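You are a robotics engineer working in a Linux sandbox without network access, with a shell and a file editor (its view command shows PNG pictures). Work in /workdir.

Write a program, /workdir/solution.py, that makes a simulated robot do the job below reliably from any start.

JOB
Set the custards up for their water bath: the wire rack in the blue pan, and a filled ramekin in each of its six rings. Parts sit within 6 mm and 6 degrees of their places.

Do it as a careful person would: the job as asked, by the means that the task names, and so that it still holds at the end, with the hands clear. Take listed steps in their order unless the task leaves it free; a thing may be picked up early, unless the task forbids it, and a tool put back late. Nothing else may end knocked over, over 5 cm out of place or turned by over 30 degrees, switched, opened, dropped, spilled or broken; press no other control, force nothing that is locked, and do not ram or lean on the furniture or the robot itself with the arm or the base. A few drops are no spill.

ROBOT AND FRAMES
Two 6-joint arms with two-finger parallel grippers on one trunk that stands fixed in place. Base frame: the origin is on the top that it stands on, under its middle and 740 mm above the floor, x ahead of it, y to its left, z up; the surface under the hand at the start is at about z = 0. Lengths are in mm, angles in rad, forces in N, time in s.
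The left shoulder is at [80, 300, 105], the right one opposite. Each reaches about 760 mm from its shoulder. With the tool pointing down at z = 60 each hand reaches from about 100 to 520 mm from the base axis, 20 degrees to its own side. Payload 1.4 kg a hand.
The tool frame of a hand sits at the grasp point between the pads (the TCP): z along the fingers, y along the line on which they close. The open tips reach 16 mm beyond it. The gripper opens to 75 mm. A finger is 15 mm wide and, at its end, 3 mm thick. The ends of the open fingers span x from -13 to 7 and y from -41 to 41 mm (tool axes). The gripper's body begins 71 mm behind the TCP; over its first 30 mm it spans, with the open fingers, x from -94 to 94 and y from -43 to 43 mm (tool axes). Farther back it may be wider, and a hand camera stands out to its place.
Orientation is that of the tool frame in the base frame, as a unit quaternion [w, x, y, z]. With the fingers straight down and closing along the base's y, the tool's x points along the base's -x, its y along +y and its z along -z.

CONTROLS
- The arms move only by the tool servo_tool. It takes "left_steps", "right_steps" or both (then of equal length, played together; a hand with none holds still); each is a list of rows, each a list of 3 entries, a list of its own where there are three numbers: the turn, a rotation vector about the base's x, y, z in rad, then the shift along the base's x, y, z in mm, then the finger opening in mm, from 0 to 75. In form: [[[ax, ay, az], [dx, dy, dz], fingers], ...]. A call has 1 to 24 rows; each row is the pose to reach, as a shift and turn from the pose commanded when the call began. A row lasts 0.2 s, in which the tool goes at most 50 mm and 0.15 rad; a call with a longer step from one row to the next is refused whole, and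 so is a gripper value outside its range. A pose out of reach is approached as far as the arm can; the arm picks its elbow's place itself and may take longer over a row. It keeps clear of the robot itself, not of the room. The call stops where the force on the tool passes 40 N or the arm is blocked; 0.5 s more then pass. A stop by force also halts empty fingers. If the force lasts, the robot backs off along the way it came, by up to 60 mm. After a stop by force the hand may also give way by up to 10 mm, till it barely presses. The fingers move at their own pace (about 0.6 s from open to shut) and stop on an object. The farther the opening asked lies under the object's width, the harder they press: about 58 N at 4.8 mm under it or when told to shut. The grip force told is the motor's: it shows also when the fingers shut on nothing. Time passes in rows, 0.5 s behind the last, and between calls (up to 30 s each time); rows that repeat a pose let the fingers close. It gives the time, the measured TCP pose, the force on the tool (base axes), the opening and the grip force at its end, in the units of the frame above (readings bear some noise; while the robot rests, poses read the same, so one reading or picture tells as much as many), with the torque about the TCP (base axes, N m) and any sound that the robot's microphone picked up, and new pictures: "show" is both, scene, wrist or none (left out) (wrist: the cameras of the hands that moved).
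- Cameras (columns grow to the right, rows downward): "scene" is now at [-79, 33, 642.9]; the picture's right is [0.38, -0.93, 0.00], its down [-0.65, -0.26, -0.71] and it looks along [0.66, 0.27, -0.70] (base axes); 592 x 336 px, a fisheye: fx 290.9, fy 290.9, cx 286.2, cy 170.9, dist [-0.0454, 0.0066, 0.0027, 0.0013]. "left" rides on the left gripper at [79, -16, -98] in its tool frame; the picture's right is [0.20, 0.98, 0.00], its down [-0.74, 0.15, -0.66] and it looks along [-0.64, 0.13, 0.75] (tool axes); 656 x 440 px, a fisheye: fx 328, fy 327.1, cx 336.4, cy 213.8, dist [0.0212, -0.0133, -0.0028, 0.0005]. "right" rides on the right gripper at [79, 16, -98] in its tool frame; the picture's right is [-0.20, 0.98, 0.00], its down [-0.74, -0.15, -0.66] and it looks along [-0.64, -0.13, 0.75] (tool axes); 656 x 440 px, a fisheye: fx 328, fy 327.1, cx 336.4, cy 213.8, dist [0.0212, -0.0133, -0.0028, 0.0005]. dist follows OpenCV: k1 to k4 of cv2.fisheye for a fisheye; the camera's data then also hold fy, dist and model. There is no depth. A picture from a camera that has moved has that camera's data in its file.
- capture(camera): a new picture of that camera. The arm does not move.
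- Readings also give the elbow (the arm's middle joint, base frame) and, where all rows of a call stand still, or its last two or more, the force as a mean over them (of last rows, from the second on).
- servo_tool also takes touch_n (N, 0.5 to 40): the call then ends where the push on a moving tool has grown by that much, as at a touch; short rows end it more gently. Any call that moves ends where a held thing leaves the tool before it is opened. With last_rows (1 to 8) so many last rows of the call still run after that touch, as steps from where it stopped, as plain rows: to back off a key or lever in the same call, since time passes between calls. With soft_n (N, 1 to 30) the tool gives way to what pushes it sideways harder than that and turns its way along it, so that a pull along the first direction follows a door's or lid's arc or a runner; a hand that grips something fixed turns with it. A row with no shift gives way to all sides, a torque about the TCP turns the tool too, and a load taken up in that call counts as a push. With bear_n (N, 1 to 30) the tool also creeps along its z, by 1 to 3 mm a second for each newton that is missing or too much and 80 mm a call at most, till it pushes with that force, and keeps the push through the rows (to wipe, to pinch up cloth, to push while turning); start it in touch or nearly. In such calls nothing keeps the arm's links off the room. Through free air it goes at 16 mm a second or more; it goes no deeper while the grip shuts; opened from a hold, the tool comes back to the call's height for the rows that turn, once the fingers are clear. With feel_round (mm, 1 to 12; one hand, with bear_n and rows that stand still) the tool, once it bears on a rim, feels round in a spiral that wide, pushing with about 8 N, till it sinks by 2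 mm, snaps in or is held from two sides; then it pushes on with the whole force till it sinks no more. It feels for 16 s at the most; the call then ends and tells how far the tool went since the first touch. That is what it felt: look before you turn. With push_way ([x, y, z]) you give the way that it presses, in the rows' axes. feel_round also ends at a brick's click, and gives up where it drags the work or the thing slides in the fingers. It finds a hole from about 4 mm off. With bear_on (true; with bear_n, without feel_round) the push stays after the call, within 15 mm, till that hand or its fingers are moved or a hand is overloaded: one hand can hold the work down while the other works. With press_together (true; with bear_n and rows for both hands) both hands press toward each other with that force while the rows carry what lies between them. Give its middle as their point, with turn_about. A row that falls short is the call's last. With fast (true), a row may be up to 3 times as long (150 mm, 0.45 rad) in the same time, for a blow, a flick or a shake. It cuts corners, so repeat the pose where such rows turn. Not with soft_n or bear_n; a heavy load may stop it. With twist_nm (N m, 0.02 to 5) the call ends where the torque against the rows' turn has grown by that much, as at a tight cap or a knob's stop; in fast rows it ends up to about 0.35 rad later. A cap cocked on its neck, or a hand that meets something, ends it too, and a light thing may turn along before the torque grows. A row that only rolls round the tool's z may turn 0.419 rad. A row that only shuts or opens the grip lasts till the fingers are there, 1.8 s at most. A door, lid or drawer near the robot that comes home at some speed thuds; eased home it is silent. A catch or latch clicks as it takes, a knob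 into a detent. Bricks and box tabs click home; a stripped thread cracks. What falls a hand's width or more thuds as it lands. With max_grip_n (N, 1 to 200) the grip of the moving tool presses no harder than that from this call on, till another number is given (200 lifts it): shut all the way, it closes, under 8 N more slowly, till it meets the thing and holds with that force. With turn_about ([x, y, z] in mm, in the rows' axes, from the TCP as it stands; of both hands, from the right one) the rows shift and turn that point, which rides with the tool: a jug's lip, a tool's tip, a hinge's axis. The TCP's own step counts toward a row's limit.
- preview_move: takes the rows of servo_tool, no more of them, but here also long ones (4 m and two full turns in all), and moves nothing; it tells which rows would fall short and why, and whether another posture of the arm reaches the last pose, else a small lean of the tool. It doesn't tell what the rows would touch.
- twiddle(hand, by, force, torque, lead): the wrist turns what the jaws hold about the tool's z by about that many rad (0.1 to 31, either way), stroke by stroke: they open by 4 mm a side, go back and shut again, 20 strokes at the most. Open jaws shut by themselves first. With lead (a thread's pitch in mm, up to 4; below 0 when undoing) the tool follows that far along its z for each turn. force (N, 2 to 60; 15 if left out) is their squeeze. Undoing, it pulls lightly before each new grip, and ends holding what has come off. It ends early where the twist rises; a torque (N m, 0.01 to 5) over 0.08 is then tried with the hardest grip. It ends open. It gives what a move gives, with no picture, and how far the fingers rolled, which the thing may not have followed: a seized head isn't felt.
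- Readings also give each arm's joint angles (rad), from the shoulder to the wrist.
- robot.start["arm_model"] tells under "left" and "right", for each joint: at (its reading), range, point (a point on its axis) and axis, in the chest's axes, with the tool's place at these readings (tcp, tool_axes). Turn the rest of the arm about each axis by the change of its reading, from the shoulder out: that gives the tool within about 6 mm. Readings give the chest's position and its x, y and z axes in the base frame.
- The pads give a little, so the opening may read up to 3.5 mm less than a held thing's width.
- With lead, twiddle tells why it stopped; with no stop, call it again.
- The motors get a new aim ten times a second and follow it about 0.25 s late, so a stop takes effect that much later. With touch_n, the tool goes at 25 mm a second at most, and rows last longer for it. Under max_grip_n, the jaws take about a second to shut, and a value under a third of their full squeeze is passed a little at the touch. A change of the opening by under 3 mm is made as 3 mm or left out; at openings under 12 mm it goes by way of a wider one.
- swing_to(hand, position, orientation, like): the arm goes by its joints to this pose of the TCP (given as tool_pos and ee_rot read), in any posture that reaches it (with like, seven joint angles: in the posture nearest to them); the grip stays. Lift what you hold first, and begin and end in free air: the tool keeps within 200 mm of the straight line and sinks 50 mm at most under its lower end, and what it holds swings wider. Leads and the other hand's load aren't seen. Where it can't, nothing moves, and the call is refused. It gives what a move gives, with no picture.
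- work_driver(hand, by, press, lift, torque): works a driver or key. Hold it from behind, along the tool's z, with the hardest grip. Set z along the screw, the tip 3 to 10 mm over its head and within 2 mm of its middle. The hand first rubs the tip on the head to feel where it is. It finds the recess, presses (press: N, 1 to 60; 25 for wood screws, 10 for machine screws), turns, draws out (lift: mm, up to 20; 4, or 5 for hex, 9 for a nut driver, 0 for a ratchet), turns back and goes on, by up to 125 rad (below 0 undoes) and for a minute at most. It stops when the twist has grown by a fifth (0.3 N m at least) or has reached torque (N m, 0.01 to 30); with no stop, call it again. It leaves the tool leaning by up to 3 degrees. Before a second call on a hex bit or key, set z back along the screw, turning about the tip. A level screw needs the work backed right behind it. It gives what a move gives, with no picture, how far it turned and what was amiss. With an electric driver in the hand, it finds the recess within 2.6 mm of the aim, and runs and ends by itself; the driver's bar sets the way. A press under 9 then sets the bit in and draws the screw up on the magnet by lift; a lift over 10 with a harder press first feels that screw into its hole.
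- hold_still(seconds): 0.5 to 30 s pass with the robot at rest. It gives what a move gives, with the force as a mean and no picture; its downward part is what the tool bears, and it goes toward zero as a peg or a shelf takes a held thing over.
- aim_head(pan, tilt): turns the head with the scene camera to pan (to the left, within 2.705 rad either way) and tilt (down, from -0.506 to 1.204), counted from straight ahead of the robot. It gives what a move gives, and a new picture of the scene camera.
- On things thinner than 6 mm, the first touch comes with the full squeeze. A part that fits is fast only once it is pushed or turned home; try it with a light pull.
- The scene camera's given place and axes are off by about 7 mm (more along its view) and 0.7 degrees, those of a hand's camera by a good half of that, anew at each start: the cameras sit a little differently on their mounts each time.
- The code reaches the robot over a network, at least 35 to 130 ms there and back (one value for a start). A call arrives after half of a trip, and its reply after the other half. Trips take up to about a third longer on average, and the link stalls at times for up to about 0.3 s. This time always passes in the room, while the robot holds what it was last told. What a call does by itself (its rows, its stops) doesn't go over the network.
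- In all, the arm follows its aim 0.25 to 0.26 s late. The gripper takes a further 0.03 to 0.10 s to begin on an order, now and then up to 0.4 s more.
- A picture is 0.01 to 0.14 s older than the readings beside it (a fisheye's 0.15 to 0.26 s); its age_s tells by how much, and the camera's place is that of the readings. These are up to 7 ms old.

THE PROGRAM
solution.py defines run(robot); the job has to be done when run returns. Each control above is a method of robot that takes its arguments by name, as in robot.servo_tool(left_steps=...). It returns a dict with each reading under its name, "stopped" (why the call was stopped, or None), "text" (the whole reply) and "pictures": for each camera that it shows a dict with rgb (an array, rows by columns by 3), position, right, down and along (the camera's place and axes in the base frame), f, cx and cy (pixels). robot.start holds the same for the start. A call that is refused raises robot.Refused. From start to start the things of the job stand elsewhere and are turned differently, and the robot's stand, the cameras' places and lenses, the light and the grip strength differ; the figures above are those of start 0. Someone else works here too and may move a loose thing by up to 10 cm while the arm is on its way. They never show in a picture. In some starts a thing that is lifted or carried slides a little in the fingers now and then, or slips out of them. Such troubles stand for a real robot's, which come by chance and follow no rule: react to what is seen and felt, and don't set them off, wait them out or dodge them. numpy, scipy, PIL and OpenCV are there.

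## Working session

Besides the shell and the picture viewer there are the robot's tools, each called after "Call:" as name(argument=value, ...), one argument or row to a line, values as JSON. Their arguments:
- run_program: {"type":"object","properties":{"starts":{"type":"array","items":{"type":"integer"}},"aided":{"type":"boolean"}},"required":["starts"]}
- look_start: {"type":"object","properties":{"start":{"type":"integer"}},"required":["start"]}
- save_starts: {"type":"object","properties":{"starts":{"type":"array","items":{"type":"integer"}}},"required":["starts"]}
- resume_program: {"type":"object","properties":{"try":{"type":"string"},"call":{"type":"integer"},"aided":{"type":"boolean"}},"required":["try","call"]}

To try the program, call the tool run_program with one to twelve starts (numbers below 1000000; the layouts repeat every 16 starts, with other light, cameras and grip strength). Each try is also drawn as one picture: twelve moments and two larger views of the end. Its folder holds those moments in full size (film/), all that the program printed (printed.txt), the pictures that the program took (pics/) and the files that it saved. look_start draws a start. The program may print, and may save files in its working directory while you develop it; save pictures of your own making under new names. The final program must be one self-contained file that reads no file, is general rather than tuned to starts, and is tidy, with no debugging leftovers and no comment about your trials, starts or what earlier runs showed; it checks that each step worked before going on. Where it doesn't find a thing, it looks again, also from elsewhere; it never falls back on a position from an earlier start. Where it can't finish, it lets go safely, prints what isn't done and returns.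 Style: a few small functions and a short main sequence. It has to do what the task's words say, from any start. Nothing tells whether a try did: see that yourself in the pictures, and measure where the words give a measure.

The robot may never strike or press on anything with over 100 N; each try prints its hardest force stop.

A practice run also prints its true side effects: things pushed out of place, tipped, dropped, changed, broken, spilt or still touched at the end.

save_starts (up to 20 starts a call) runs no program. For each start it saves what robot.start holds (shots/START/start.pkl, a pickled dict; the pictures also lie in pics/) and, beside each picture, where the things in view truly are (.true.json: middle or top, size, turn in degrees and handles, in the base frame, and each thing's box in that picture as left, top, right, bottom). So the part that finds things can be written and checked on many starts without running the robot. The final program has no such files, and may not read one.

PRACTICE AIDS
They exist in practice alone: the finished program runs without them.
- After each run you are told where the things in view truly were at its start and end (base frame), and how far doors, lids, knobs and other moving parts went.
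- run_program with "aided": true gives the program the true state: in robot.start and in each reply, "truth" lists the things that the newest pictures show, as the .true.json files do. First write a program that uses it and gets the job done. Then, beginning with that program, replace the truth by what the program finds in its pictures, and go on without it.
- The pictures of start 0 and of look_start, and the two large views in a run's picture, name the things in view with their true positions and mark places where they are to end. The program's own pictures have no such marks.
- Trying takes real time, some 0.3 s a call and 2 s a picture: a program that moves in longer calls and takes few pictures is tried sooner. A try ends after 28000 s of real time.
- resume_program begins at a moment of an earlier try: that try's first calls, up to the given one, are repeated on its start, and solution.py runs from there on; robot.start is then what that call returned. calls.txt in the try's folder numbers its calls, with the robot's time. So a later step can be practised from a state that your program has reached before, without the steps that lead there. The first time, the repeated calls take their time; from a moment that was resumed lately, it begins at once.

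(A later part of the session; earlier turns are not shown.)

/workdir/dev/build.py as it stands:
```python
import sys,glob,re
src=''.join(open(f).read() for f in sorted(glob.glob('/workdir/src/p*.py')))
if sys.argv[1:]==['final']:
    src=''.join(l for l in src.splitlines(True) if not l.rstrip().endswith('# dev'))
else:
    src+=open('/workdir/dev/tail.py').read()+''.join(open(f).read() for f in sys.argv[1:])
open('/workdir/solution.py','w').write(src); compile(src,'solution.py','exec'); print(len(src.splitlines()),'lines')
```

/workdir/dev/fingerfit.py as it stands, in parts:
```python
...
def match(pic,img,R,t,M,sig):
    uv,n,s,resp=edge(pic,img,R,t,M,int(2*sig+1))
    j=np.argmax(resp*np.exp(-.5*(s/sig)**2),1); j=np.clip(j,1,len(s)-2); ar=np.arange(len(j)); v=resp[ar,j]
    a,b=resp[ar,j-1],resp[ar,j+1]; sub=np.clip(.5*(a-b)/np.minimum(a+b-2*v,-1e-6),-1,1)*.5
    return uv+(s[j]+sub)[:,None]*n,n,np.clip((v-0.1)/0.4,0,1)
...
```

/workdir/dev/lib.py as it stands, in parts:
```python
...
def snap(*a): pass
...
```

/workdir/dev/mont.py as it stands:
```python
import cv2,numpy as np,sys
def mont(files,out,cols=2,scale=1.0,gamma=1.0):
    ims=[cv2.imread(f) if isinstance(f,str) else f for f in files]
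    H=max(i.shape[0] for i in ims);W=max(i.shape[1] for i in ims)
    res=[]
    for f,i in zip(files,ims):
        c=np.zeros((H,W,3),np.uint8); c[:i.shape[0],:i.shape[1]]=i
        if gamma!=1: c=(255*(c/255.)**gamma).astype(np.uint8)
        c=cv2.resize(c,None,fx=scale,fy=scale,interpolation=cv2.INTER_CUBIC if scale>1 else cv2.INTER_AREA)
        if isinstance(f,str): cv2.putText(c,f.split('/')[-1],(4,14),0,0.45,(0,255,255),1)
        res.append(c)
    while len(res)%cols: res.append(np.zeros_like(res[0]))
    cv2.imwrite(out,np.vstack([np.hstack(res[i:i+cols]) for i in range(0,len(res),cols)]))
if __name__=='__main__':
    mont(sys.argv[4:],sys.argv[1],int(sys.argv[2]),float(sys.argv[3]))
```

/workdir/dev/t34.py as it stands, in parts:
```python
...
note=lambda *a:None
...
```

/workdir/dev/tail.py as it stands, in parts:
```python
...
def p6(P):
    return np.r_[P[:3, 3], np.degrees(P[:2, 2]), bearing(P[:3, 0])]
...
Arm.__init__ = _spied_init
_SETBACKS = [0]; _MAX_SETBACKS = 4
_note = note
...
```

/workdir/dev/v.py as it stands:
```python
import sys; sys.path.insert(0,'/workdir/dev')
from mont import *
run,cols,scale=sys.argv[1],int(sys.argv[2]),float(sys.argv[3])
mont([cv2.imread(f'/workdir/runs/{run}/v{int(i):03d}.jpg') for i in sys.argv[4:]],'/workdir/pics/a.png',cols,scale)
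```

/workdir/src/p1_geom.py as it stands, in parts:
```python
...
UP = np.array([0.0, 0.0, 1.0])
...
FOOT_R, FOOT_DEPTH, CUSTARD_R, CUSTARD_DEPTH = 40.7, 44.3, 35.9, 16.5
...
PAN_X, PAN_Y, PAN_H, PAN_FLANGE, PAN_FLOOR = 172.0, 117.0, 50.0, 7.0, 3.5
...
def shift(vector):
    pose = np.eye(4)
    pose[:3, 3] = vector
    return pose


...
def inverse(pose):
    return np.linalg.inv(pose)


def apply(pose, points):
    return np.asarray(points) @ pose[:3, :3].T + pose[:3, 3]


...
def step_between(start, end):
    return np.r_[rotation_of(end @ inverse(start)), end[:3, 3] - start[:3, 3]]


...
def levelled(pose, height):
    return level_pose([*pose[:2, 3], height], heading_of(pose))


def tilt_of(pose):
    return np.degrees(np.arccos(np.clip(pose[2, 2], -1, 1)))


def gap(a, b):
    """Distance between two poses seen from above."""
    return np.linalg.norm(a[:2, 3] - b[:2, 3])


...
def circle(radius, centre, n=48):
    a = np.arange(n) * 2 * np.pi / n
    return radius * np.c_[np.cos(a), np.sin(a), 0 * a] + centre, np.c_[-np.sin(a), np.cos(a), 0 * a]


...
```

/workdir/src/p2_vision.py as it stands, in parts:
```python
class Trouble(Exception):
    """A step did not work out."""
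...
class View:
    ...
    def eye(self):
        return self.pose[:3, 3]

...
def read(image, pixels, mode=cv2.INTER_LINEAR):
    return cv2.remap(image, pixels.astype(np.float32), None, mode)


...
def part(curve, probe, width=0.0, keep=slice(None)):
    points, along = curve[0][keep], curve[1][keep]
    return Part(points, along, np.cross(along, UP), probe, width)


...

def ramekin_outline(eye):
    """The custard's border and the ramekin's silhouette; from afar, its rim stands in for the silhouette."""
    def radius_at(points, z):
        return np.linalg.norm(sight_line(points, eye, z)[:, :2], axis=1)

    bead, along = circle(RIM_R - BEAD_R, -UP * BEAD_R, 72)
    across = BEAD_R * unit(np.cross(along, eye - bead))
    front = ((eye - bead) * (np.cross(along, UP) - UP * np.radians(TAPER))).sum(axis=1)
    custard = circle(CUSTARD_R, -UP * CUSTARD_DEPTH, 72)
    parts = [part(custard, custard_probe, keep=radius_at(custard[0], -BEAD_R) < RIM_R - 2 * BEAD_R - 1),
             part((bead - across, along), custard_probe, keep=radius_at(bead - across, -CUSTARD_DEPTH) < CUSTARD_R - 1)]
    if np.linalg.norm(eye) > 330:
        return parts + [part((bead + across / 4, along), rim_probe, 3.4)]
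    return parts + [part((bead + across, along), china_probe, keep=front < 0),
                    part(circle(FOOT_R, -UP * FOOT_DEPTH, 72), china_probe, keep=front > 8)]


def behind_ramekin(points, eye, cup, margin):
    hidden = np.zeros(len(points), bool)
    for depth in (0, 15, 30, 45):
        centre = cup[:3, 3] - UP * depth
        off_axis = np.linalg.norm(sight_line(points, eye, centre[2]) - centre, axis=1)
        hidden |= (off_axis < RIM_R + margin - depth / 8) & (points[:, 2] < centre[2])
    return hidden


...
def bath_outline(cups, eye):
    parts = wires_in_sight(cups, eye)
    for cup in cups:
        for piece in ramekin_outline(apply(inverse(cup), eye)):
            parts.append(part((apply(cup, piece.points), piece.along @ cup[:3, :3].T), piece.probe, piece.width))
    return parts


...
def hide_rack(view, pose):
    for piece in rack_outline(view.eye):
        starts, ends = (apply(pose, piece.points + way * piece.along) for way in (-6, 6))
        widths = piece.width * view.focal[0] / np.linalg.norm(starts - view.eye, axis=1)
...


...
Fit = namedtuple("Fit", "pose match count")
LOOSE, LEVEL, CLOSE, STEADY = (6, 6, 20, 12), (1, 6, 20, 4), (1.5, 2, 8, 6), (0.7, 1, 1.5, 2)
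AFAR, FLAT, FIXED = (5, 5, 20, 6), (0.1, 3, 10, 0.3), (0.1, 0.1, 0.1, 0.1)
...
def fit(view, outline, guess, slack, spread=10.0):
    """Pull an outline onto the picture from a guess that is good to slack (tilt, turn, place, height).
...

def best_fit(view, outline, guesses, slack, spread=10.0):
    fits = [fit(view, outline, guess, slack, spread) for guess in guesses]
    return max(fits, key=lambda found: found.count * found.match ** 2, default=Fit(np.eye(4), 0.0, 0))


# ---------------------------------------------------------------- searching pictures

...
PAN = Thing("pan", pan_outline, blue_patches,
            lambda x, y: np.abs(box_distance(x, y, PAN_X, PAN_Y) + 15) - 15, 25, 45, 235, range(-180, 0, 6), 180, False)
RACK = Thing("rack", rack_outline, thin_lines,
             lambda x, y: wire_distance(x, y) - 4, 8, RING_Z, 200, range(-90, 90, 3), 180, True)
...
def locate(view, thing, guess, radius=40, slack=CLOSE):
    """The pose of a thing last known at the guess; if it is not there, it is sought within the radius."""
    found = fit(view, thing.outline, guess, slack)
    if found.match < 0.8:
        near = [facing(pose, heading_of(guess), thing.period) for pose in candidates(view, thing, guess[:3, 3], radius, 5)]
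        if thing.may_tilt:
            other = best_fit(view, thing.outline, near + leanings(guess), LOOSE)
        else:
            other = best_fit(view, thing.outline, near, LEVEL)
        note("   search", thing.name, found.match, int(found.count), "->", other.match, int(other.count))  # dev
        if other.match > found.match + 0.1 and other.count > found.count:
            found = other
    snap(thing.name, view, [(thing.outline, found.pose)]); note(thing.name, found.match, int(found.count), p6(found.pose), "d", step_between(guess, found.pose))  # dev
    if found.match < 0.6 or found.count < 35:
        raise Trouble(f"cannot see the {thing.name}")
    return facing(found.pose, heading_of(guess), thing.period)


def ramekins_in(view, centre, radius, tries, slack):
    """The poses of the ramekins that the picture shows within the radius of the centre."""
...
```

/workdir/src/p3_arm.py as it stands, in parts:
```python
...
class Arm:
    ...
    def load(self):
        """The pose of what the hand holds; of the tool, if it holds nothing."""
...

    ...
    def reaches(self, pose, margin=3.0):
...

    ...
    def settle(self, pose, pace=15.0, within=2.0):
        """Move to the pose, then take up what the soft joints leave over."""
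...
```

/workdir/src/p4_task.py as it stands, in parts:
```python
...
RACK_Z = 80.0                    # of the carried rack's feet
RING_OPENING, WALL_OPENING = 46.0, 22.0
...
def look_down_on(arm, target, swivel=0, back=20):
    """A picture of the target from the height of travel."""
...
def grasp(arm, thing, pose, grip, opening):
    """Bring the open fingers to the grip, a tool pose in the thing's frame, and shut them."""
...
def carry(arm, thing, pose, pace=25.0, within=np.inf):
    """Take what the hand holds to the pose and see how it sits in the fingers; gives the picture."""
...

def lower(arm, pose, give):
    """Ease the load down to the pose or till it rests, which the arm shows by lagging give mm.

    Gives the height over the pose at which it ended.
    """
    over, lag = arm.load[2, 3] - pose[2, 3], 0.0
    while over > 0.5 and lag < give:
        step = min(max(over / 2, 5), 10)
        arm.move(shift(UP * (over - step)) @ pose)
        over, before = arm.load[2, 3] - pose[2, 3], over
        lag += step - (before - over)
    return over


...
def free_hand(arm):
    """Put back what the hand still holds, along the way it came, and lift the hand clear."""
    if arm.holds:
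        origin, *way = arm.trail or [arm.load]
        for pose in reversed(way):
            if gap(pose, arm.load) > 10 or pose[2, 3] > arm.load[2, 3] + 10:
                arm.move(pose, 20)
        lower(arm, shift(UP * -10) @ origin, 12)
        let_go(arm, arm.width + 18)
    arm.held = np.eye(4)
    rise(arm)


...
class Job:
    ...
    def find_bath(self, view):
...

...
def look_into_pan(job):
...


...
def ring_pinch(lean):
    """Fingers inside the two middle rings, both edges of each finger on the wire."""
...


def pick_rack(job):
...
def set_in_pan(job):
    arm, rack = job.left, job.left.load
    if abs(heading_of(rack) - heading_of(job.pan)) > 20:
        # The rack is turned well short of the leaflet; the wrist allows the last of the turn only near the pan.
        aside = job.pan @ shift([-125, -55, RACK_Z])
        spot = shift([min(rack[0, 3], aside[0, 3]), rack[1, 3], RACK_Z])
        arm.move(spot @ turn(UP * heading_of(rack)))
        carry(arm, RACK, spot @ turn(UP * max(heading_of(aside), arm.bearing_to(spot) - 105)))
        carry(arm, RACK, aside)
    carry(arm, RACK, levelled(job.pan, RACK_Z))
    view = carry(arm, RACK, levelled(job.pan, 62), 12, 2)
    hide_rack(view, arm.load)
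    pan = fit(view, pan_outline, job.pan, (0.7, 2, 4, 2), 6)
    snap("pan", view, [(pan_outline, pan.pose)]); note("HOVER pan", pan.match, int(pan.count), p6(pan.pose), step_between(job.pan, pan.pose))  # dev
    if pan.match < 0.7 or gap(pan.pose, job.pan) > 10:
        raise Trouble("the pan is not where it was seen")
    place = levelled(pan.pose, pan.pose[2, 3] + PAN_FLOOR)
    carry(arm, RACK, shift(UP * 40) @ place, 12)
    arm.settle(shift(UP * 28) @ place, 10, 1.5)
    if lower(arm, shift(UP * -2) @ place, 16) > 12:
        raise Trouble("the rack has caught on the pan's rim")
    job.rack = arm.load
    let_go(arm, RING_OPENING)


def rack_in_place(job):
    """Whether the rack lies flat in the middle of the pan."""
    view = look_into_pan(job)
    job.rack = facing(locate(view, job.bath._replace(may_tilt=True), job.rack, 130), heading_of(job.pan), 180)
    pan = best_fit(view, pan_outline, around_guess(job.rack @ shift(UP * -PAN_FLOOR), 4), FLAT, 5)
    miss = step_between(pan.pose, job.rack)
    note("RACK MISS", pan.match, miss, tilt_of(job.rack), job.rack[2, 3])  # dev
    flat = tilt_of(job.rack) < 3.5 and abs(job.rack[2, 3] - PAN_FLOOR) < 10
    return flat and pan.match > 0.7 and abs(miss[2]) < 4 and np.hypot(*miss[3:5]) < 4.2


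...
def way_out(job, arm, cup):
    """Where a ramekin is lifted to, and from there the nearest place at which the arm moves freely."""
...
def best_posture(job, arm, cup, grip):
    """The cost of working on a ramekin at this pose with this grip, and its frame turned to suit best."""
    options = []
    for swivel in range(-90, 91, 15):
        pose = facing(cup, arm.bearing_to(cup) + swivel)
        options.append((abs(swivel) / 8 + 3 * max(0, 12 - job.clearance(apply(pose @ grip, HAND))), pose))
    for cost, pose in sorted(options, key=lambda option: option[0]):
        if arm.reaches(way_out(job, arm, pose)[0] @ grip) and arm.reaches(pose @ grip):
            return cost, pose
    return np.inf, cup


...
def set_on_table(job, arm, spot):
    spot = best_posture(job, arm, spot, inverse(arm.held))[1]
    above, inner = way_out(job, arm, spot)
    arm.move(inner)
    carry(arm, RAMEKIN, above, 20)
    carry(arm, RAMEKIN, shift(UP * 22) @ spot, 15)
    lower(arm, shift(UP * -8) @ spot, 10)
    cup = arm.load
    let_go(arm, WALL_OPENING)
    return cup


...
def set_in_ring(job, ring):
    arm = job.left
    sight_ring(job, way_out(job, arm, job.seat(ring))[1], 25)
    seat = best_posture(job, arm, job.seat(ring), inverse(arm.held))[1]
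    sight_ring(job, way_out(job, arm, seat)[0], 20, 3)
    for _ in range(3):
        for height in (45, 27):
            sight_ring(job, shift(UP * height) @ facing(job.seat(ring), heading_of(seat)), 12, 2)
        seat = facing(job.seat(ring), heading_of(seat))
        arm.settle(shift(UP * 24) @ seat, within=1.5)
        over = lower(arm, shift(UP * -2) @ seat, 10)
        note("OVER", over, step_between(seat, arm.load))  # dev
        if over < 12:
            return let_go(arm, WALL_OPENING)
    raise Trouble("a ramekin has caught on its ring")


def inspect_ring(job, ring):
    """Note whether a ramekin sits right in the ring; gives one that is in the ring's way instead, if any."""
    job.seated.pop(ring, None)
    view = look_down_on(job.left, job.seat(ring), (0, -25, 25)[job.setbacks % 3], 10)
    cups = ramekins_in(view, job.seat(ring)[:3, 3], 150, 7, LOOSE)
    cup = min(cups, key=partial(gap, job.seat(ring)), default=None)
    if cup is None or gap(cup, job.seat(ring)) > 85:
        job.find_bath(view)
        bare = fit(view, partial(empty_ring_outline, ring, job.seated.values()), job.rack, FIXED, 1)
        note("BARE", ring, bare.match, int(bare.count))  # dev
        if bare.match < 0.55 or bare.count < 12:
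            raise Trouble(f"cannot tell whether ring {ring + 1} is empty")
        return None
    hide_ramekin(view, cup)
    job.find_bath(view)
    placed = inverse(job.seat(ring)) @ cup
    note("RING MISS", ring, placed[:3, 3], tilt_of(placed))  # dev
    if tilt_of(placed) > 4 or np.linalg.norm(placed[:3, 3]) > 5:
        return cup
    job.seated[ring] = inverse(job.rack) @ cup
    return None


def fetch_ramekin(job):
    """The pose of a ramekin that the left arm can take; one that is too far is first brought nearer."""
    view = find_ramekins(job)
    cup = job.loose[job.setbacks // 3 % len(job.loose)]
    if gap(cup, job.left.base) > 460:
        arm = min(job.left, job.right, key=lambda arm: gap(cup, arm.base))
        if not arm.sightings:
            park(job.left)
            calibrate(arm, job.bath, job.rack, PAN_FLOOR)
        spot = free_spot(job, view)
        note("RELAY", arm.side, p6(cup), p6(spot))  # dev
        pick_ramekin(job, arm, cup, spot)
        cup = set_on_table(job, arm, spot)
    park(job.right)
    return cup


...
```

View /workdir/pics/a.png

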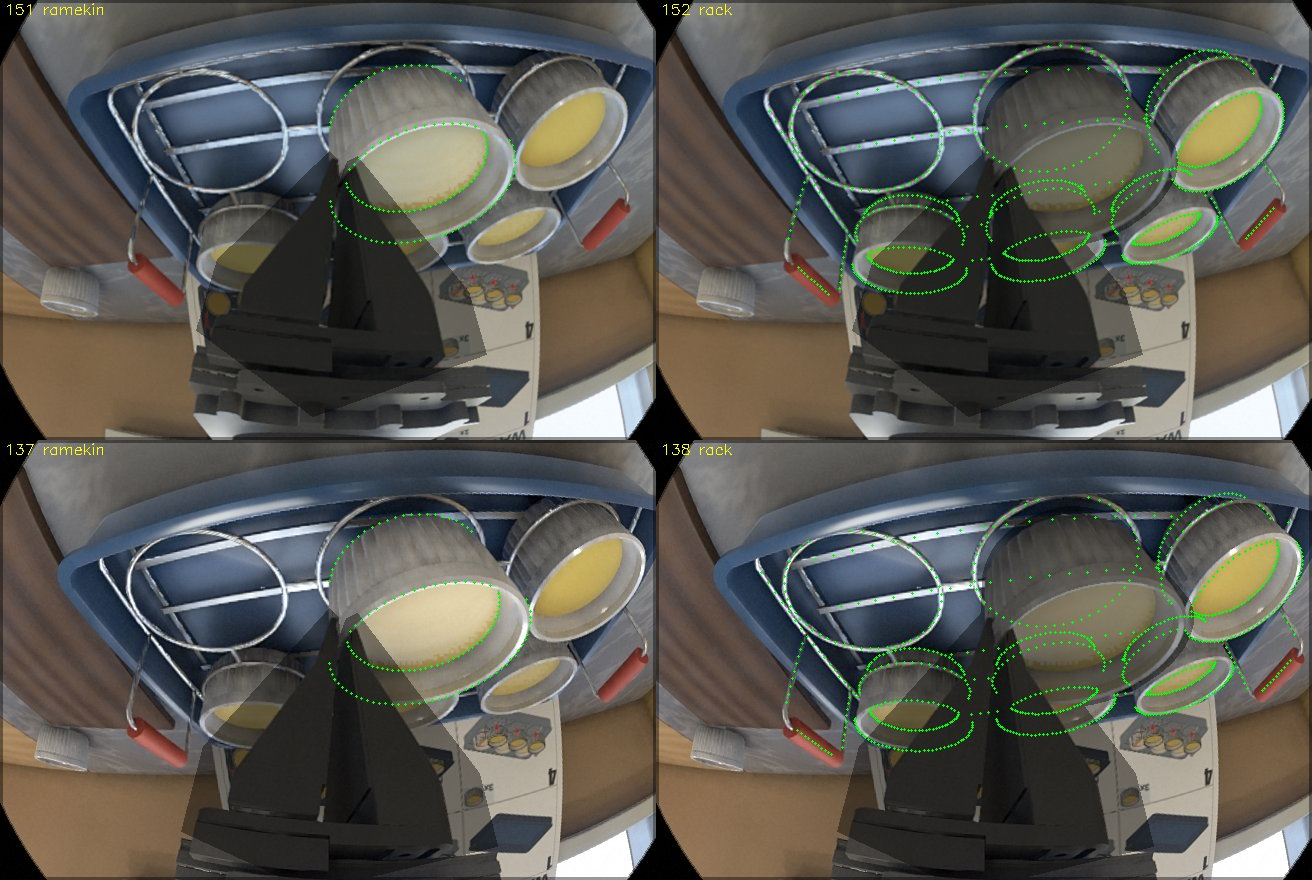

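```bash
cd /workdir && export OMP_NUM_THREADS=1 && python3 - <<'E'
def swap(start,end,new):
    global s
    a=s.index(start); b=s.index(end,a); s=s[:a]+new+s[b:]
def rep(a,b):
    global s
    assert s.count(a)==1,(a,s.count(a)); s=s.replace(a,b)
f='src/p2_vision.py'; s=open(f).read()
rep('''def ramekin_outline(eye):
    """The custard's border and the ramekin's silhouette; from afar, its rim stands in for the silhouette."""''','''def ramekin_outline(eye, in_ring=False):
    """The custard's border and the ramekin's silhouette; from afar or in a ring, the rim stands in for that."""''')
swap('    if np.linalg.norm(eye) > 330:','def behind_ramekin','''    rim = part((bead + across / 4, along), rim_probe, 3.4)
    if np.linalg.norm(eye) > 330:
        return parts + [rim]
    foot = part(circle(FOOT_R, -UP * FOOT_DEPTH, 72), china_probe, keep=front > 8)
    return parts + [part((bead + across, along), china_probe, keep=front < 0), rim if in_ring else foot]


''')
rep('for piece in ramekin_outline(apply(inverse(cup), eye)):','for piece in ramekin_outline(apply(inverse(cup), eye), in_ring=True):')
swap('def best_fit','# ---------------------------------------------------------------- searching','''def merit(found):
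    return found.count * found.match ** 2


def best_fit(view, outline, guesses, slack, spread=10.0):
    return max((fit(view, outline, guess, slack, spread) for guess in guesses), key=merit, default=Fit(np.eye(4), 0.0, 0))


''')
rep('    found = fit(view, thing.outline, guess, slack)\n    if found.match < 0.8:','    found = max((fit(view, thing.outline, guess, slack, spread) for spread in (3, 10)), key=merit)\n    if found.match < 0.8:')
open(f,'w').write(s)

f='src/p4_task.py'; s=open(f).read()
rep('''def lower(arm, pose, give):
    """Ease the load down to the pose or till it rests, which the arm shows by lagging give mm.

    Gives the height over the pose at which it ended.
    """''','''def lower(arm, pose):
    """Ease the load down to the pose or till it rests, which the arm shows by lagging; gives the height left."""''')
rep('while over > 0.5 and lag < give:','while over > 0.5 and lag < 10:')
rep('lower(arm, shift(UP * -10) @ origin, 12)','lower(arm, shift(UP * -10) @ origin)')
rep('lower(arm, shift(UP * -8) @ spot, 10)','lower(arm, shift(UP * -8) @ spot)')
rep('over = lower(arm, shift(UP * -2) @ seat, 10)','over = lower(arm, shift(UP * -2) @ seat)')
swap('    view = carry(arm, RACK, levelled(job.pan, 62), 12, 2)','    job.rack = arm.load','''    for height in (62, 38):
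        view = carry(arm, RACK, levelled(job.pan, job.pan[2, 3] + height), 12, 2)
        hide_rack(view, arm.load)
        pan = fit(view, pan_outline, job.pan, (0.7, 2, 4, 2), 6)
        snap("pan", view, [(pan_outline, pan.pose)]); note("HOVER pan", pan.match, int(pan.count), p6(pan.pose), step_between(job.pan, pan.pose))  # dev
        if pan.match < 0.6 or gap(pan.pose, job.pan) > 10:
            raise Trouble("the pan is not where it was seen")
        job.pan = pan.pose
    place = levelled(job.pan, job.pan[2, 3] + PAN_FLOOR)
    arm.settle(shift(UP * 28) @ place, 10, 1.5)
    if lower(arm, shift(UP * -2) @ place) > 12:
        raise Trouble("the rack has caught on the pan's rim")
''')
rep('''    return flat and pan.match > 0.7 and abs(miss[2]) < 4 and np.hypot(*miss[3:5]) < 4.2''','''    return flat and pan.match > 0.7 and abs(miss[2]) < 3 and np.hypot(*miss[3:5]) < min(3 + job.setbacks / 2, 5)''')
rep('''        view = look_into_pan(job)
        job.pan = locate(view, PAN, locate(view, PAN, job.pan, 130, LEVEL), 130, LEVEL)
        pick_rack(job)
''','''        job.pan = locate(look_into_pan(job), PAN, job.pan, 130, LEVEL)
        pick_rack(job)
''')
swap('def inspect_ring','def fetch_ramekin','''def inspect_ring(job, ring):
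    """Note whether a ramekin sits right in the ring; gives one that is in the ring's way instead, if any."""
    job.seated.pop(ring, None)
    view = look_down_on(job.left, job.seat(ring), (0, -25, 25)[job.setbacks % 3], 10)
    job.find_bath(view)
    seat = job.seat(ring)
    cup = fit(view, partial(ramekin_outline, in_ring=True), seat, CLOSE, 4)
    placed = inverse(seat) @ cup.pose
    snap("seated", view, [(partial(ramekin_outline, in_ring=True), cup.pose)]); note("RING", ring, cup.match, int(cup.count), placed[:3, 3], tilt_of(placed))  # dev
    if cup.match > 0.78 and tilt_of(placed) < 4 and np.linalg.norm(placed[:3, 3]) < 4.5:
        job.seated[ring] = inverse(job.rack) @ cup.pose
        return None
    for cup in ramekins_in(view, seat[:3, 3], 100, 5, LOOSE):
        if gap(cup, seat) < 85:
            return cup
    bare = fit(view, partial(empty_ring_outline, ring, job.seated.values()), job.rack, FIXED, 1)
    note("BARE", ring, bare.match, int(bare.count))  # dev
    if bare.match < 0.55 or bare.count < 12:
        raise Trouble(f"cannot tell whether ring {ring + 1} is empty")
    return None


''')
rep('''        if arm.reaches(way_out(job, arm, pose)[0] @ grip) and arm.reaches(pose @ grip):''','''        if all(arm.reaches(stop @ grip) for stop in (way_out(job, arm, pose)[0], pose @ shift(UP * 30), pose)):''')
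open(f,'w').write(s)
E
grep -n "def pick_rack" -A12 src/p4_task.py; grep -n "def set_rack" -A16 src/p4_task.py
```

```text
220:def pick_rack(job):
221-    arm = job.left
222-    rack = facing(job.rack, arm.bearing_to(job.rack) - 25 if gap(job.rack, job.pan) > 100 else -90, 180)
223-    plans = [(levelled(rack, height), ring_pinch(lean)) for height in (RACK_Z, 50, 25) for lean in (8, 12, 16, 21)]
224-    plans = [(lifted, grip) for lifted, grip in plans if arm.reaches(lifted @ grip)]
225-    if not plans:
226-        raise Trouble("the rack is out of reach")
227-    lifted, grip = plans[0]
228-    grasp(arm, RACK, rack, grip, RING_OPENING)
229-    carry(arm, RACK, lifted, 15)
230-
231-
232-def set_in_pan(job):
269:def set_rack(job):
270-    job.pan = find_pan(job)
271-    job.rack = find_rack(job)
272-    if not job.left.sightings:
273-        job.rack = calibrate(job.left, RACK, job.rack, 0)
274-    if gap(job.rack, job.pan) > 30 or not rack_in_place(job):
275-        job.pan = locate(look_into_pan(job), PAN, job.pan, 130, LEVEL)
276-        pick_rack(job)
277-        set_in_pan(job)
278-        if not rack_in_place(job):
279-            raise Trouble("the rack does not sit in the middle of the pan")
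280-    job.rack = calibrate(job.left, job.bath, job.rack, PAN_FLOOR)
281-
282-
283-# ---------------------------------------------------------------- the ramekins
284-
285-HAND = np.vstack([finger_points(corners, side, WALL_OPENING) for side in (-1, 1) for corners in (
```

```bash
cd /workdir && export OMP_NUM_THREADS=1 && cat > dev/ed.py <<'E'
class Ed:
    def __init__(self,f): self.f='/workdir/src/'+f; self.s=open(self.f).read()
    def swap(self,start,end,new):
        a=self.s.index(start); b=self.s.index(end,a); self.s=self.s[:a]+new+self.s[b:]; return self
    def rep(self,a,b):
        assert self.s.count(a)==1,(a,self.s.count(a)); self.s=self.s.replace(a,b); return self
    def __enter__(self): return self
    def __exit__(self,t,*a):
        if t is None: open(self.f,'w').write(self.s)
E
python3 - <<'E'
exec(open('dev/ed.py').read())
with Ed('p4_task.py') as e:
    e.rep('''    grasp(arm, RACK, rack, grip, RING_OPENING)
    carry(arm, RACK, lifted, 15)
''','''    grasp(arm, RACK, rack, grip, RING_OPENING)
    if gap(rack, job.pan) < 30:
        # Seen together with the pan, and now again from this posture, the rack shows how far the two views differ.
        job.pan = shift(arm.load[:3, 3] - rack[:3, 3]) @ job.pan
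    carry(arm, RACK, levelled(arm.load, height), 15)
''')
    e.swap('    plans = [(levelled(rack, height), ring_pinch','    grasp(arm, RACK','''    for height, lean in product((RACK_Z, 50, 25), (8, 12, 16, 21)):
        if arm.reaches(levelled(rack, height) @ ring_pinch(lean)):
            break
    else:
        raise Trouble("the rack is out of reach")
''')
    e.rep('grasp(arm, RACK, rack, grip, RING_OPENING)','grasp(arm, RACK, rack, ring_pinch(lean), RING_OPENING)')
E
sed -i 's/_MAX_SETBACKS = 4/_MAX_SETBACKS = 7/' dev/tail.py; python3 dev/build.py; cat > dev/score.py <<'E'
import sys,re,glob,os,numpy as np,pickle
# summary of a run from its log
for run in sorted(sum([glob.glob(f'/workdir/runs/{a}*') for a in sys.argv[1:]],[])):
    L=open(run+'/log.txt').read().split('\n')
    print('==',os.path.basename(run))
    for l in L:
        if re.match(r'SETB|RACK MISS',l): print('  ',l[:150])
    print('   OVER',[l.split()[1] for l in L if l.startswith('OVER')])
E
```

```text
1215 lines
```

Call:
run_program(
  starts=[0,2,3,5,6,7],
  aided=true,
)

```text
start 0: the program ran to its end; ended at 799 s after 504 calls; force stops 0; side effects: none; picture: runs/018_start0/film.png
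truly, at the start (base frame, mm): enamel pan middle [395.0, 216.0, 25.0], turned -91.0 degrees; wire rack middle [358.0, 568.0, 47.0], turned -3.0 degrees; filled ramekin middle [194.0, -211.0, 31.0], turned -54.0 degrees; filled ramekin middle [355.0, -171.0, 34.0], turned -76.0 degrees; filled ramekin middle [472.0, -189.0, 34.0], turned -53.0 degrees; filled ramekin middle [174.0, 28.0, 24.0], turned -96.0 degrees; filled ramekin middle [373.0, -53.0, 34.0], turned -7.0 degrees; filled ramekin middle [491.0, -72.0, 34.0], turned 16.0 degrees; ramekin board middle [364.0, -112.0, 5.0], turned -99.0 degrees; bath leaflet middle [623.0, 230.0, 133.0], turned -90.0 degrees
truly, at the end (base frame, mm): enamel pan middle [395.0, 216.0, 25.0], turned -91.0 degrees; wire rack middle [395.0, 217.0, 51.0], turned -90.0 degrees; filled ramekin middle [449.0, 108.0, 37.0], turned 63.0 degrees; filled ramekin middle [341.0, 326.0, 37.0], turned 53.0 degrees; filled ramekin middle [339.0, 110.0, 37.0], turned 29.0 degrees; filled ramekin middle [449.0, 326.0, 37.0], turned -23.0 degrees; filled ramekin middle [450.0, 217.0, 37.0], turned 93.0 degrees; filled ramekin middle [340.0, 216.0, 37.0], turned 150.0 degrees; ramekin board middle [364.0, -112.0, 5.0], turned -99.0 degrees
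Setback: the rack does not sit in the middle of the pan
The rack and all six ramekins are set.

start 2: the program crashed; ended at 388 s after 188 calls; force stops 0; side effects: none; picture: runs/018_start2/film.png
truly, at the start (base frame, mm): enamel pan middle [369.0, 240.0, 25.0], turned -88.0 degrees; wire rack middle [353.0, 549.0, 47.0], turned 0.0 degrees; filled ramekin middle [165.0, -206.0, 30.0], turned 12.0 degrees; filled ramekin middle [326.0, -152.0, 34.0], turned -75.0 degrees; filled ramekin middle [468.0, -247.0, 30.0], turned 55.0 degrees; filled ramekin middle [188.0, 108.0, 24.0], turned -96.0 degrees; filled ramekin middle [344.0, -35.0, 34.0], turned -6.0 degrees; filled ramekin middle [528.0, -106.0, 30.0], turned -141.0 degrees; bath leaflet middle [630.0, 223.0, 133.0], turned -89.0 degrees; ramekin board middle [335.0, -93.0, 5.0], turned -98.0 degrees
truly, at the end (base frame, mm): enamel pan middle [369.0, 240.0, 25.0], turned -88.0 degrees; wire rack middle [368.0, 238.0, 51.0], turned -88.0 degrees; filled ramekin middle [165.0, -206.0, 30.0], turned 12.0 degrees; filled ramekin middle [326.0, -152.0, 34.0], turned -75.0 degrees; filled ramekin middle [468.0, -247.0, 30.0], turned 55.0 degrees; filled ramekin middle [418.0, 346.0, 37.0], turned -30.0 degrees; filled ramekin middle [423.0, 239.0, 37.0], turned 48.0 degrees; filled ramekin middle [528.0, -106.0, 30.0], turned -141.0 degrees; ramekin board middle [335.0, -93.0, 5.0], turned -98.0 degrees; bath leaflet middle [630.0, 223.0, 133.0], turned -89.0 degrees
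Setback: cannot see the rack
Setback: cannot see the rack
Setback: cannot see the rack
Setback: cannot see the rack
Setback: cannot see the rack
Setback: cannot see the rack
Setback: cannot see the rack
too many setbacks

start 3: the program ran to its end; ended at 993 s after 630 calls; force stops 0; side effects: none; picture: runs/018_start3/film.png
truly, at the start (base frame, mm): enamel pan middle [370.0, 217.0, 25.0], turned -89.0 degrees; wire rack middle [341.0, 539.0, 47.0], turned 5.0 degrees; filled ramekin middle [227.0, -235.0, 30.0], turned -98.0 degrees; filled ramekin middle [338.0, -238.0, 30.0], turned 91.0 degrees; filled ramekin middle [509.0, -221.0, 34.0], turned 65.0 degrees; filled ramekin middle [242.0, -38.0, 34.0], turned -25.0 degrees; filled ramekin middle [360.0, -47.0, 34.0], turned -2.0 degrees; filled ramekin middle [479.0, -55.0, 34.0], turned 21.0 degrees; ramekin board middle [356.0, -106.0, 5.0], turned -94.0 degrees; bath leaflet middle [623.0, 230.0, 133.0], turned -90.0 degrees
truly, at the end (base frame, mm): enamel pan middle [370.0, 217.0, 25.0], turned -89.0 degrees; wire rack middle [368.0, 217.0, 51.0], turned -88.0 degrees; filled ramekin middle [312.0, 323.0, 37.0], turned -6.0 degrees; filled ramekin middle [314.0, 216.0, 37.0], turned -150.0 degrees; filled ramekin middle [318.0, 109.0, 37.0], turned 41.0 degrees; filled ramekin middle [417.0, 328.0, 37.0], turned 41.0 degrees; filled ramekin middle [422.0, 221.0, 37.0], turned 87.0 degrees; filled ramekin middle [428.0, 113.0, 37.0], turned 153.0 degrees; ramekin board middle [356.0, -107.0, 5.0], turned -94.0 degrees
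Setback: the rack does not sit in the middle of the pan
Setback: the ramekin has been moved
Setback: stopped in row 5 (right hand): the held thing left the tool; the commanded pose is now the measured one
Setback: stopped in row 7 (left hand): the held thing left the tool; the commanded pose is now the measured one
Setback: stopped in row 7 (left hand): the held thing left the tool; the commanded pose is now the measured one
The rack and all six ramekins are set.

start 5: the program ran to its end; ended at 864 s after 520 calls; force stops 0; side effects: none; picture: runs/018_start5/film.png
truly, at the start (base frame, mm): enamel pan middle [391.0, 242.0, 25.0], turned -89.0 degrees; wire rack middle [344.0, 550.0, 47.0], turned 1.0 degrees; filled ramekin middle [191.0, -228.0, 30.0], turned -33.0 degrees; filled ramekin middle [354.0, -242.0, 30.0], turned -84.0 degrees; filled ramekin middle [542.0, -225.0, 31.0], turned 31.0 degrees; filled ramekin middle [233.0, -8.0, 34.0], turned -95.0 degrees; filled ramekin middle [371.0, -46.0, 34.0], turned 0.0 degrees; filled ramekin middle [490.0, -50.0, 34.0], turned 23.0 degrees; ramekin board middle [369.0, -105.0, 5.0], turned -92.0 degrees; bath leaflet middle [628.0, 245.0, 133.0], turned -91.0 degrees
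truly, at the end (base frame, mm): enamel pan middle [391.0, 242.0, 25.0], turned -89.0 degrees; wire rack middle [389.0, 240.0, 51.0], turned -89.0 degrees; filled ramekin middle [446.0, 133.0, 37.0], turned 23.0 degrees; filled ramekin middle [335.0, 240.0, 37.0], turned 45.0 degrees; filled ramekin middle [338.0, 131.0, 37.0], turned 102.0 degrees; filled ramekin middle [442.0, 351.0, 37.0], turned -27.0 degrees; filled ramekin middle [443.0, 244.0, 37.0], turned 109.0 degrees; filled ramekin middle [332.0, 347.0, 37.0], turned -158.0 degrees; ramekin board middle [369.0, -105.0, 5.0], turned -92.0 degrees
Setback: the rack does not sit in the middle of the pan
Setback: stopped in row 9 (left hand): the held thing left the tool; the commanded pose is now the measured one
The rack and all six ramekins are set.

start 6: the program ran to its end; ended at 816 s after 502 calls; force stops 0; side effects: none; picture: runs/018_start6/film.png
truly, at the start (base frame, mm): enamel pan middle [391.0, 218.0, 25.0], turned -90.0 degrees; wire rack middle [346.0, 577.0, 47.0], turned -5.0 degrees; filled ramekin middle [249.0, -154.0, 34.0], turned -90.0 degrees; filled ramekin middle [368.0, -154.0, 34.0], turned -67.0 degrees; filled ramekin middle [496.0, -234.0, 29.0], turned 12.0 degrees; filled ramekin middle [173.0, 19.0, 29.0], turned -34.0 degrees; filled ramekin middle [368.0, -36.0, 34.0], turned 2.0 degrees; filled ramekin middle [487.0, -36.0, 34.0], turned 25.0 degrees; bath leaflet middle [623.0, 230.0, 133.0], turned -90.0 degrees; ramekin board middle [368.0, -95.0, 5.0], turned -90.0 degrees
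truly, at the end (base frame, mm): enamel pan middle [311.0, 268.0, 25.0], turned -89.0 degrees; wire rack middle [311.0, 265.0, 51.0], turned -88.0 degrees; filled ramekin middle [369.0, 159.0, 37.0], turned -15.0 degrees; filled ramekin middle [258.0, 264.0, 37.0], turned 50.0 degrees; filled ramekin middle [262.0, 155.0, 37.0], turned 117.0 degrees; filled ramekin middle [361.0, 375.0, 37.0], turned 51.0 degrees; filled ramekin middle [365.0, 267.0, 37.0], turned 108.0 degrees; filled ramekin middle [253.0, 372.0, 37.0], turned -151.0 degrees; ramekin board middle [368.0, -95.0, 5.0], turned -90.0 degrees
Setback: the pan is not where it was seen
The rack and all six ramekins are set.

start 7: the program ran to its end; ended at 716 s after 461 calls; force stops 0; side effects: none; picture: runs/018_start7/film.png
truly, at the start (base frame, mm): enamel pan middle [329.0, 200.0, 25.0], turned -87.0 degrees; wire rack middle [328.0, 522.0, 47.0], turned 3.0 degrees; filled ramekin middle [210.0, -229.0, 34.0], turned 158.0 degrees; filled ramekin middle [343.0, -223.0, 34.0], turned 165.0 degrees; filled ramekin middle [465.0, -261.0, 34.0], turned -111.0 degrees; filled ramekin middle [227.0, -79.0, 34.0], turned -28.0 degrees; filled ramekin middle [345.0, -93.0, 34.0], turned -5.0 degrees; filled ramekin middle [463.0, -107.0, 34.0], turned 18.0 degrees; ramekin board middle [338.0, -152.0, 5.0], turned -97.0 degrees; bath leaflet middle [573.0, 180.0, 133.0], turned -90.0 degrees
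truly, at the end (base frame, mm): enamel pan middle [329.0, 200.0, 25.0], turned -87.0 degrees; wire rack middle [328.0, 201.0, 51.0], turned -87.0 degrees; filled ramekin middle [387.0, 95.0, 37.0], turned -136.0 degrees; filled ramekin middle [275.0, 198.0, 37.0], turned -81.0 degrees; filled ramekin middle [279.0, 91.0, 37.0], turned -8.0 degrees; filled ramekin middle [378.0, 312.0, 37.0], turned 42.0 degrees; filled ramekin middle [382.0, 204.0, 37.0], turned 96.0 degrees; filled ramekin middle [269.0, 306.0, 37.0], turned 148.0 degrees; ramekin board middle [338.0, -152.0, 5.0], turned -97.0 degrees; bath leaflet middle [573.0, 180.0, 133.0], turned -90.0 degrees
The rack and all six ramekins are set.
```

```bash
cd /workdir && python3 dev/score.py 018; grep -nE "^(OVER|RING|SETB|FILL|RELAY|RACK|HOVER|pan|head|learn|BARE|rack|   search|  snap)" runs/018_start2/log.txt | tail -42 | head -26| cut -c1-130; grep -E "^(HOVER|pan )" runs/018_start[0357]/log.txt | cut -c10-130
```

```text
== 018_start0
   RACK MISS 0.99 [-0.  -0.   0.1 -0.5 -5.8  3.2] 0.8 2.94
   SETBACK 79.0 the rack does not sit in the middle of the pan
   RACK MISS 0.99 [-0.  -0.   0.2 -0.7 -5.7  3.3] 0.81 2.89
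   RACK MISS 0.99 [ 0.  -0.   0.7  0.2  0.6  3.2] 0.8 2.97
   OVER ['2.53', '3.03', '1.29', '2.81', '1.22', '1.79']
== 018_start2
   RACK MISS 0.99 [-0.  -0.   1.2  1.3 -2.1  3.3] 0.4 1.77
   SETBACK 221.8 cannot see the rack
   SETBACK 254.6 cannot see the rack
   SETBACK 280.7 cannot see the rack
   SETBACK 295.9 cannot see the rack
   SETBACK 321.4 cannot see the rack
   SETBACK 356.9 cannot see the rack
   SETBACK 383.1 cannot see the rack
   OVER ['1.14', '1.64']
== 018_start3
   RACK MISS 0.98 [-0.   0.   0.7  2.  -4.7  3.1] 0.24 2.19
   SETBACK 75.8 the rack does not sit in the middle of the pan
   RACK MISS 0.97 [-0.   0.   0.7  1.9 -4.8  3.1] 0.24 2.3
   RACK MISS 0.99 [-0.   0.   1.4  0.6  0.6  3.1] 0.25 1.67
   SETBACK 504.2 the ramekin has been moved
   SETBACK 684.7 stopped in row 5 (right hand): the held thing left the tool; the commanded pose is now the measured one
   SETBACK 787.9 stopped in row 7 (left hand): the held thing left the tool; the commanded pose is now the measured one
   SETBACK 821.1 stopped in row 7 (left hand): the held thing left the tool; the commanded pose is now the measured one
   OVER ['1.73', '1.76', '2.21', '1.88', '0.29', '0.45', '0.74', '0.66']
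== 018_start5
   RACK MISS 0.92 [-0.   0.   0.2 -1.3 -2.8  3.2] 1.05 -0.8
   SETBACK 82.6 the rack does not sit in the middle of the pan
   RACK MISS 0.9 [-0.  -0.   0.3 -2.8 -2.6  3.4] 1.12 -0.62
   SETBACK 113.1 stopped in row 9 (left hand): the held thing left the tool; the commanded pose is now the measured one
   RACK MISS 0.91 [ 0.   0.   0.4 -4.1  4.7  3.3] 1.08 -0.87
   RACK MISS 0.93 [-0.   0.   0.5 -0.7 -1.1  3.2] 1.03 -0.63
   OVER ['1.77', '3.78', '2.94', '2.3', '1.95', '1.23']
== 018_start6
   SETBACK 55.0 the pan is not where it was seen
   RACK MISS 0.99 [-0.   0.   1.2 -0.5 -2.5  3.3] 1.26 -0.84
   OVER ['2.44', '0.79', '1.82', '1.96', '0.61', '0.54']
== 018_start7
   RACK MISS 0.95 [-0.   0.  -0.1  0.2  1.3  3.3] 0.71 2.96
   OVER ['2.94', '2.82', '3.08', '2.18', '1.89', '1.66']
312:  snap 74 seated
313:RING 2 0.35 58 [-6.6 -0.9  2.1] 0.9
315:  snap 75 cups
316:BARE 2 0.81 39
325:  snap 76 cups
327:   search rack 0.25 158 -> 0.45 293
328:  snap 77 rack
329:rack 0.45 293 [384.1 300.9   8.   -1.9  -5.2 -82.5] d [ 5.7 -2.5  5.1 17.5 63.9  3.1]
330:SETBACK 295.9 cannot see the rack
332:  snap 78 rack
333:rack 0.93 442 [367.  236.6   3.9   0.4   0.4 -87.9] d [ 0.2 -0.  -0.2  0.4 -0.4 -1. ]
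334:  snap 79 seated
335:RING 2 0.4 54 [-1.2  1.3  6. ] 0.68
337:  snap 80 cups
338:BARE 2 0.69 31
347:  snap 81 cups
349:   search rack 0.28 172 -> 0.34 199
350:  snap 82 rack
351:rack 0.28 172 [367.2 236.7   2.9   1.9   1.1 -86.7] d [-0.8  1.4  1.2  0.2  0.1 -1. ]
352:SETBACK 321.4 cannot see the rack
354:  snap 83 rack
355:rack 0.94 559 [368.4 234.6   4.5  -0.4   0.8 -88. ] d [-0.4 -0.8 -0.   1.3 -2.1  0.7]
356:  snap 84 seated
357:RING 2 0.3 54 [-1.9  3.1 -0.4] 0.04
359:  snap 85 cups
360:BARE 2 0.88 42
start0/log.txt:pan 0.99 127 [392.6 213.8  -0.2   0.4   0.5 -92.3] d [-0.5  0.4 -1.7 -6.  -1.7 -0.2]
start0/log.txt:HOVER pan 0.84 55 [394.7 213.7   0.2   0.3   0.2 -91.9] [ 0.4 -0.1  0.4  2.1 -0.1  0.5]
start0/log.txt:HOVER pan 0.88 21 [395.7 213.7  -0.1   0.2   0.2 -92. ] [-0.  -0.  -0.1  1.  -0.  -0.3]
start0/log.txt:pan 1.0 125 [391.9 215.8   0.2   0.4   1.  -92.2] d [-1.   0.3 -2.  -6.9  0.6  0.2]
start0/log.txt:HOVER pan 0.81 52 [396.1 218.7   0.8   0.2   0.4 -91.8] [ 0.6 -0.1  0.4  2.1 -0.   1.1]
start0/log.txt:HOVER pan 0.83 19 [396.7 218.6   0.6   0.2   0.4 -91.7] [ 0.  -0.   0.1  0.6 -0.  -0.2]
start3/log.txt:pan 0.92 118 [367.9 212.2  -5.8   0.7   0.4 -89.4] d [-0.4  0.7 -0.6 -9.1 -0.8 -5.8]
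start3/log.txt:HOVER pan 0.87 58 [371.8 212.2  -1.6   0.4   0.2 -90.1] [ 0.2 -0.3 -0.7  3.9  0.   4.2]
start3/log.txt:HOVER pan 0.72 35 [370.9 212.1  -2.8   0.5   0.9 -88.5] [-0.7  0.1  1.6 -0.9 -0.1 -1.2]
start3/log.txt:pan 0.98 121 [368.7 216.   -0.3   0.   -0.1 -89.1] d [ 0.1  0.  -0.3 -7.8  1.6 -0.3]
start3/log.txt:HOVER pan 0.91 62 [370.8 217.7  -0.3   0.   -0.8 -89. ] [ 0.7 -0.   0.1  1.5  0.  -0.5]
start3/log.txt:HOVER pan 0.95 48 [369.6 217.7  -2.2   0.1   0.2 -87.8] [-1.   0.1  1.2 -1.2 -0.1 -1.9]
start5/log.txt:pan 0.98 111 [388.7 241.3  -4.5   0.4   0.4 -89.7] d [ -0.    0.6  89.9  68.  -36.9  -4.5]
start5/log.txt:HOVER pan 0.98 64 [390.4 241.4  -2.9   0.2   0.4 -89.1] [-0.  -0.1  0.6  1.7  0.1  1.6]
start5/log.txt:HOVER pan 0.87 27 [390.  241.4  -3.4   0.3   0.5 -89.4] [-0.1  0.  -0.3 -0.4 -0.  -0.5]
start5/log.txt:pan 0.9 114 [387.2 239.1  -3.2   0.5   0.4 -89.6] d [-0.4  0.5 -1.3 -2.1 12.9 -3.2]
start5/log.txt:pan 0.88 90 [387.9 240.4  -2.9   0.4   1.1 -89.4] d [-1.2  0.4 -1.2 -1.1  5.9 -2.9]
start5/log.txt:HOVER pan 0.99 67 [390.2 243.3  -2.4   0.4   0.6 -89.5] [ 0.6 -0.  -0.1 -0.1  0.   0.3]
start5/log.txt:HOVER pan 0.92 42 [389.9 243.2  -3.7   0.4   0.4 -89.2] [ 0.2  0.   0.3 -0.2 -0.  -1.2]
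start7/log.txt:pan 0.86 110 [327.8 204.5  -4.   -0.5   0.3 -87.3] d [-0.3 -0.5 -0.1 -7.9 -3.1 -4. ]
start7/log.txt:HOVER pan 0.88 59 [328.2 204.6  -0.3  -0.7   0.2 -87.4] [ 0.  -0.2 -0.2  0.4  0.1  3.7]
start7/log.txt:HOVER pan 0.85 35 [327.8 204.6  -0.5  -0.7   0.2 -87.3] [ 0.1  0.   0.1 -0.4 -0.  -0.2]
```

```bash
cd /workdir && sed -n '/snap 61 /,/SETBACK 221/p' runs/018_start2/log.txt | cut -c1-140 | tail -22; grep -E "^head" runs/018_start5/log.txt; python3 dev/v.py 018_start2 2 1.0 77 82; cp pics/a.png pics/b.png; python3 dev/v.py 018_start5 2 1.0 0 5
```

```text
  snap 61 cups
    . r t 232.2 n 22 at [325.  152.9 149. ] miss [ 0.6  0.1 -0.6  0.9 -0.4 -1. ] F [-2.1, -4.3, -0.7] w 75.0  
   search rack 0.28 178 -> 0.35 203
  snap 62 rack
rack 0.28 178 [366.9 230.5  10.6   8.    2.6 -85.2] d [-2.   7.8  2.5 -0.9 -8.   5.2]
SETBACK 221.8 cannot see the rack
head pan 0.79 80 [320.7 278.2  -0.   -0.    0.    0.4]
head pan 0.74 149 [389.3 226.2  -0.4   0.2   0.1 -88.3]
head pan 0.85 171 [389.  234.5  -0.6   0.2   0.1 -88.2]
```

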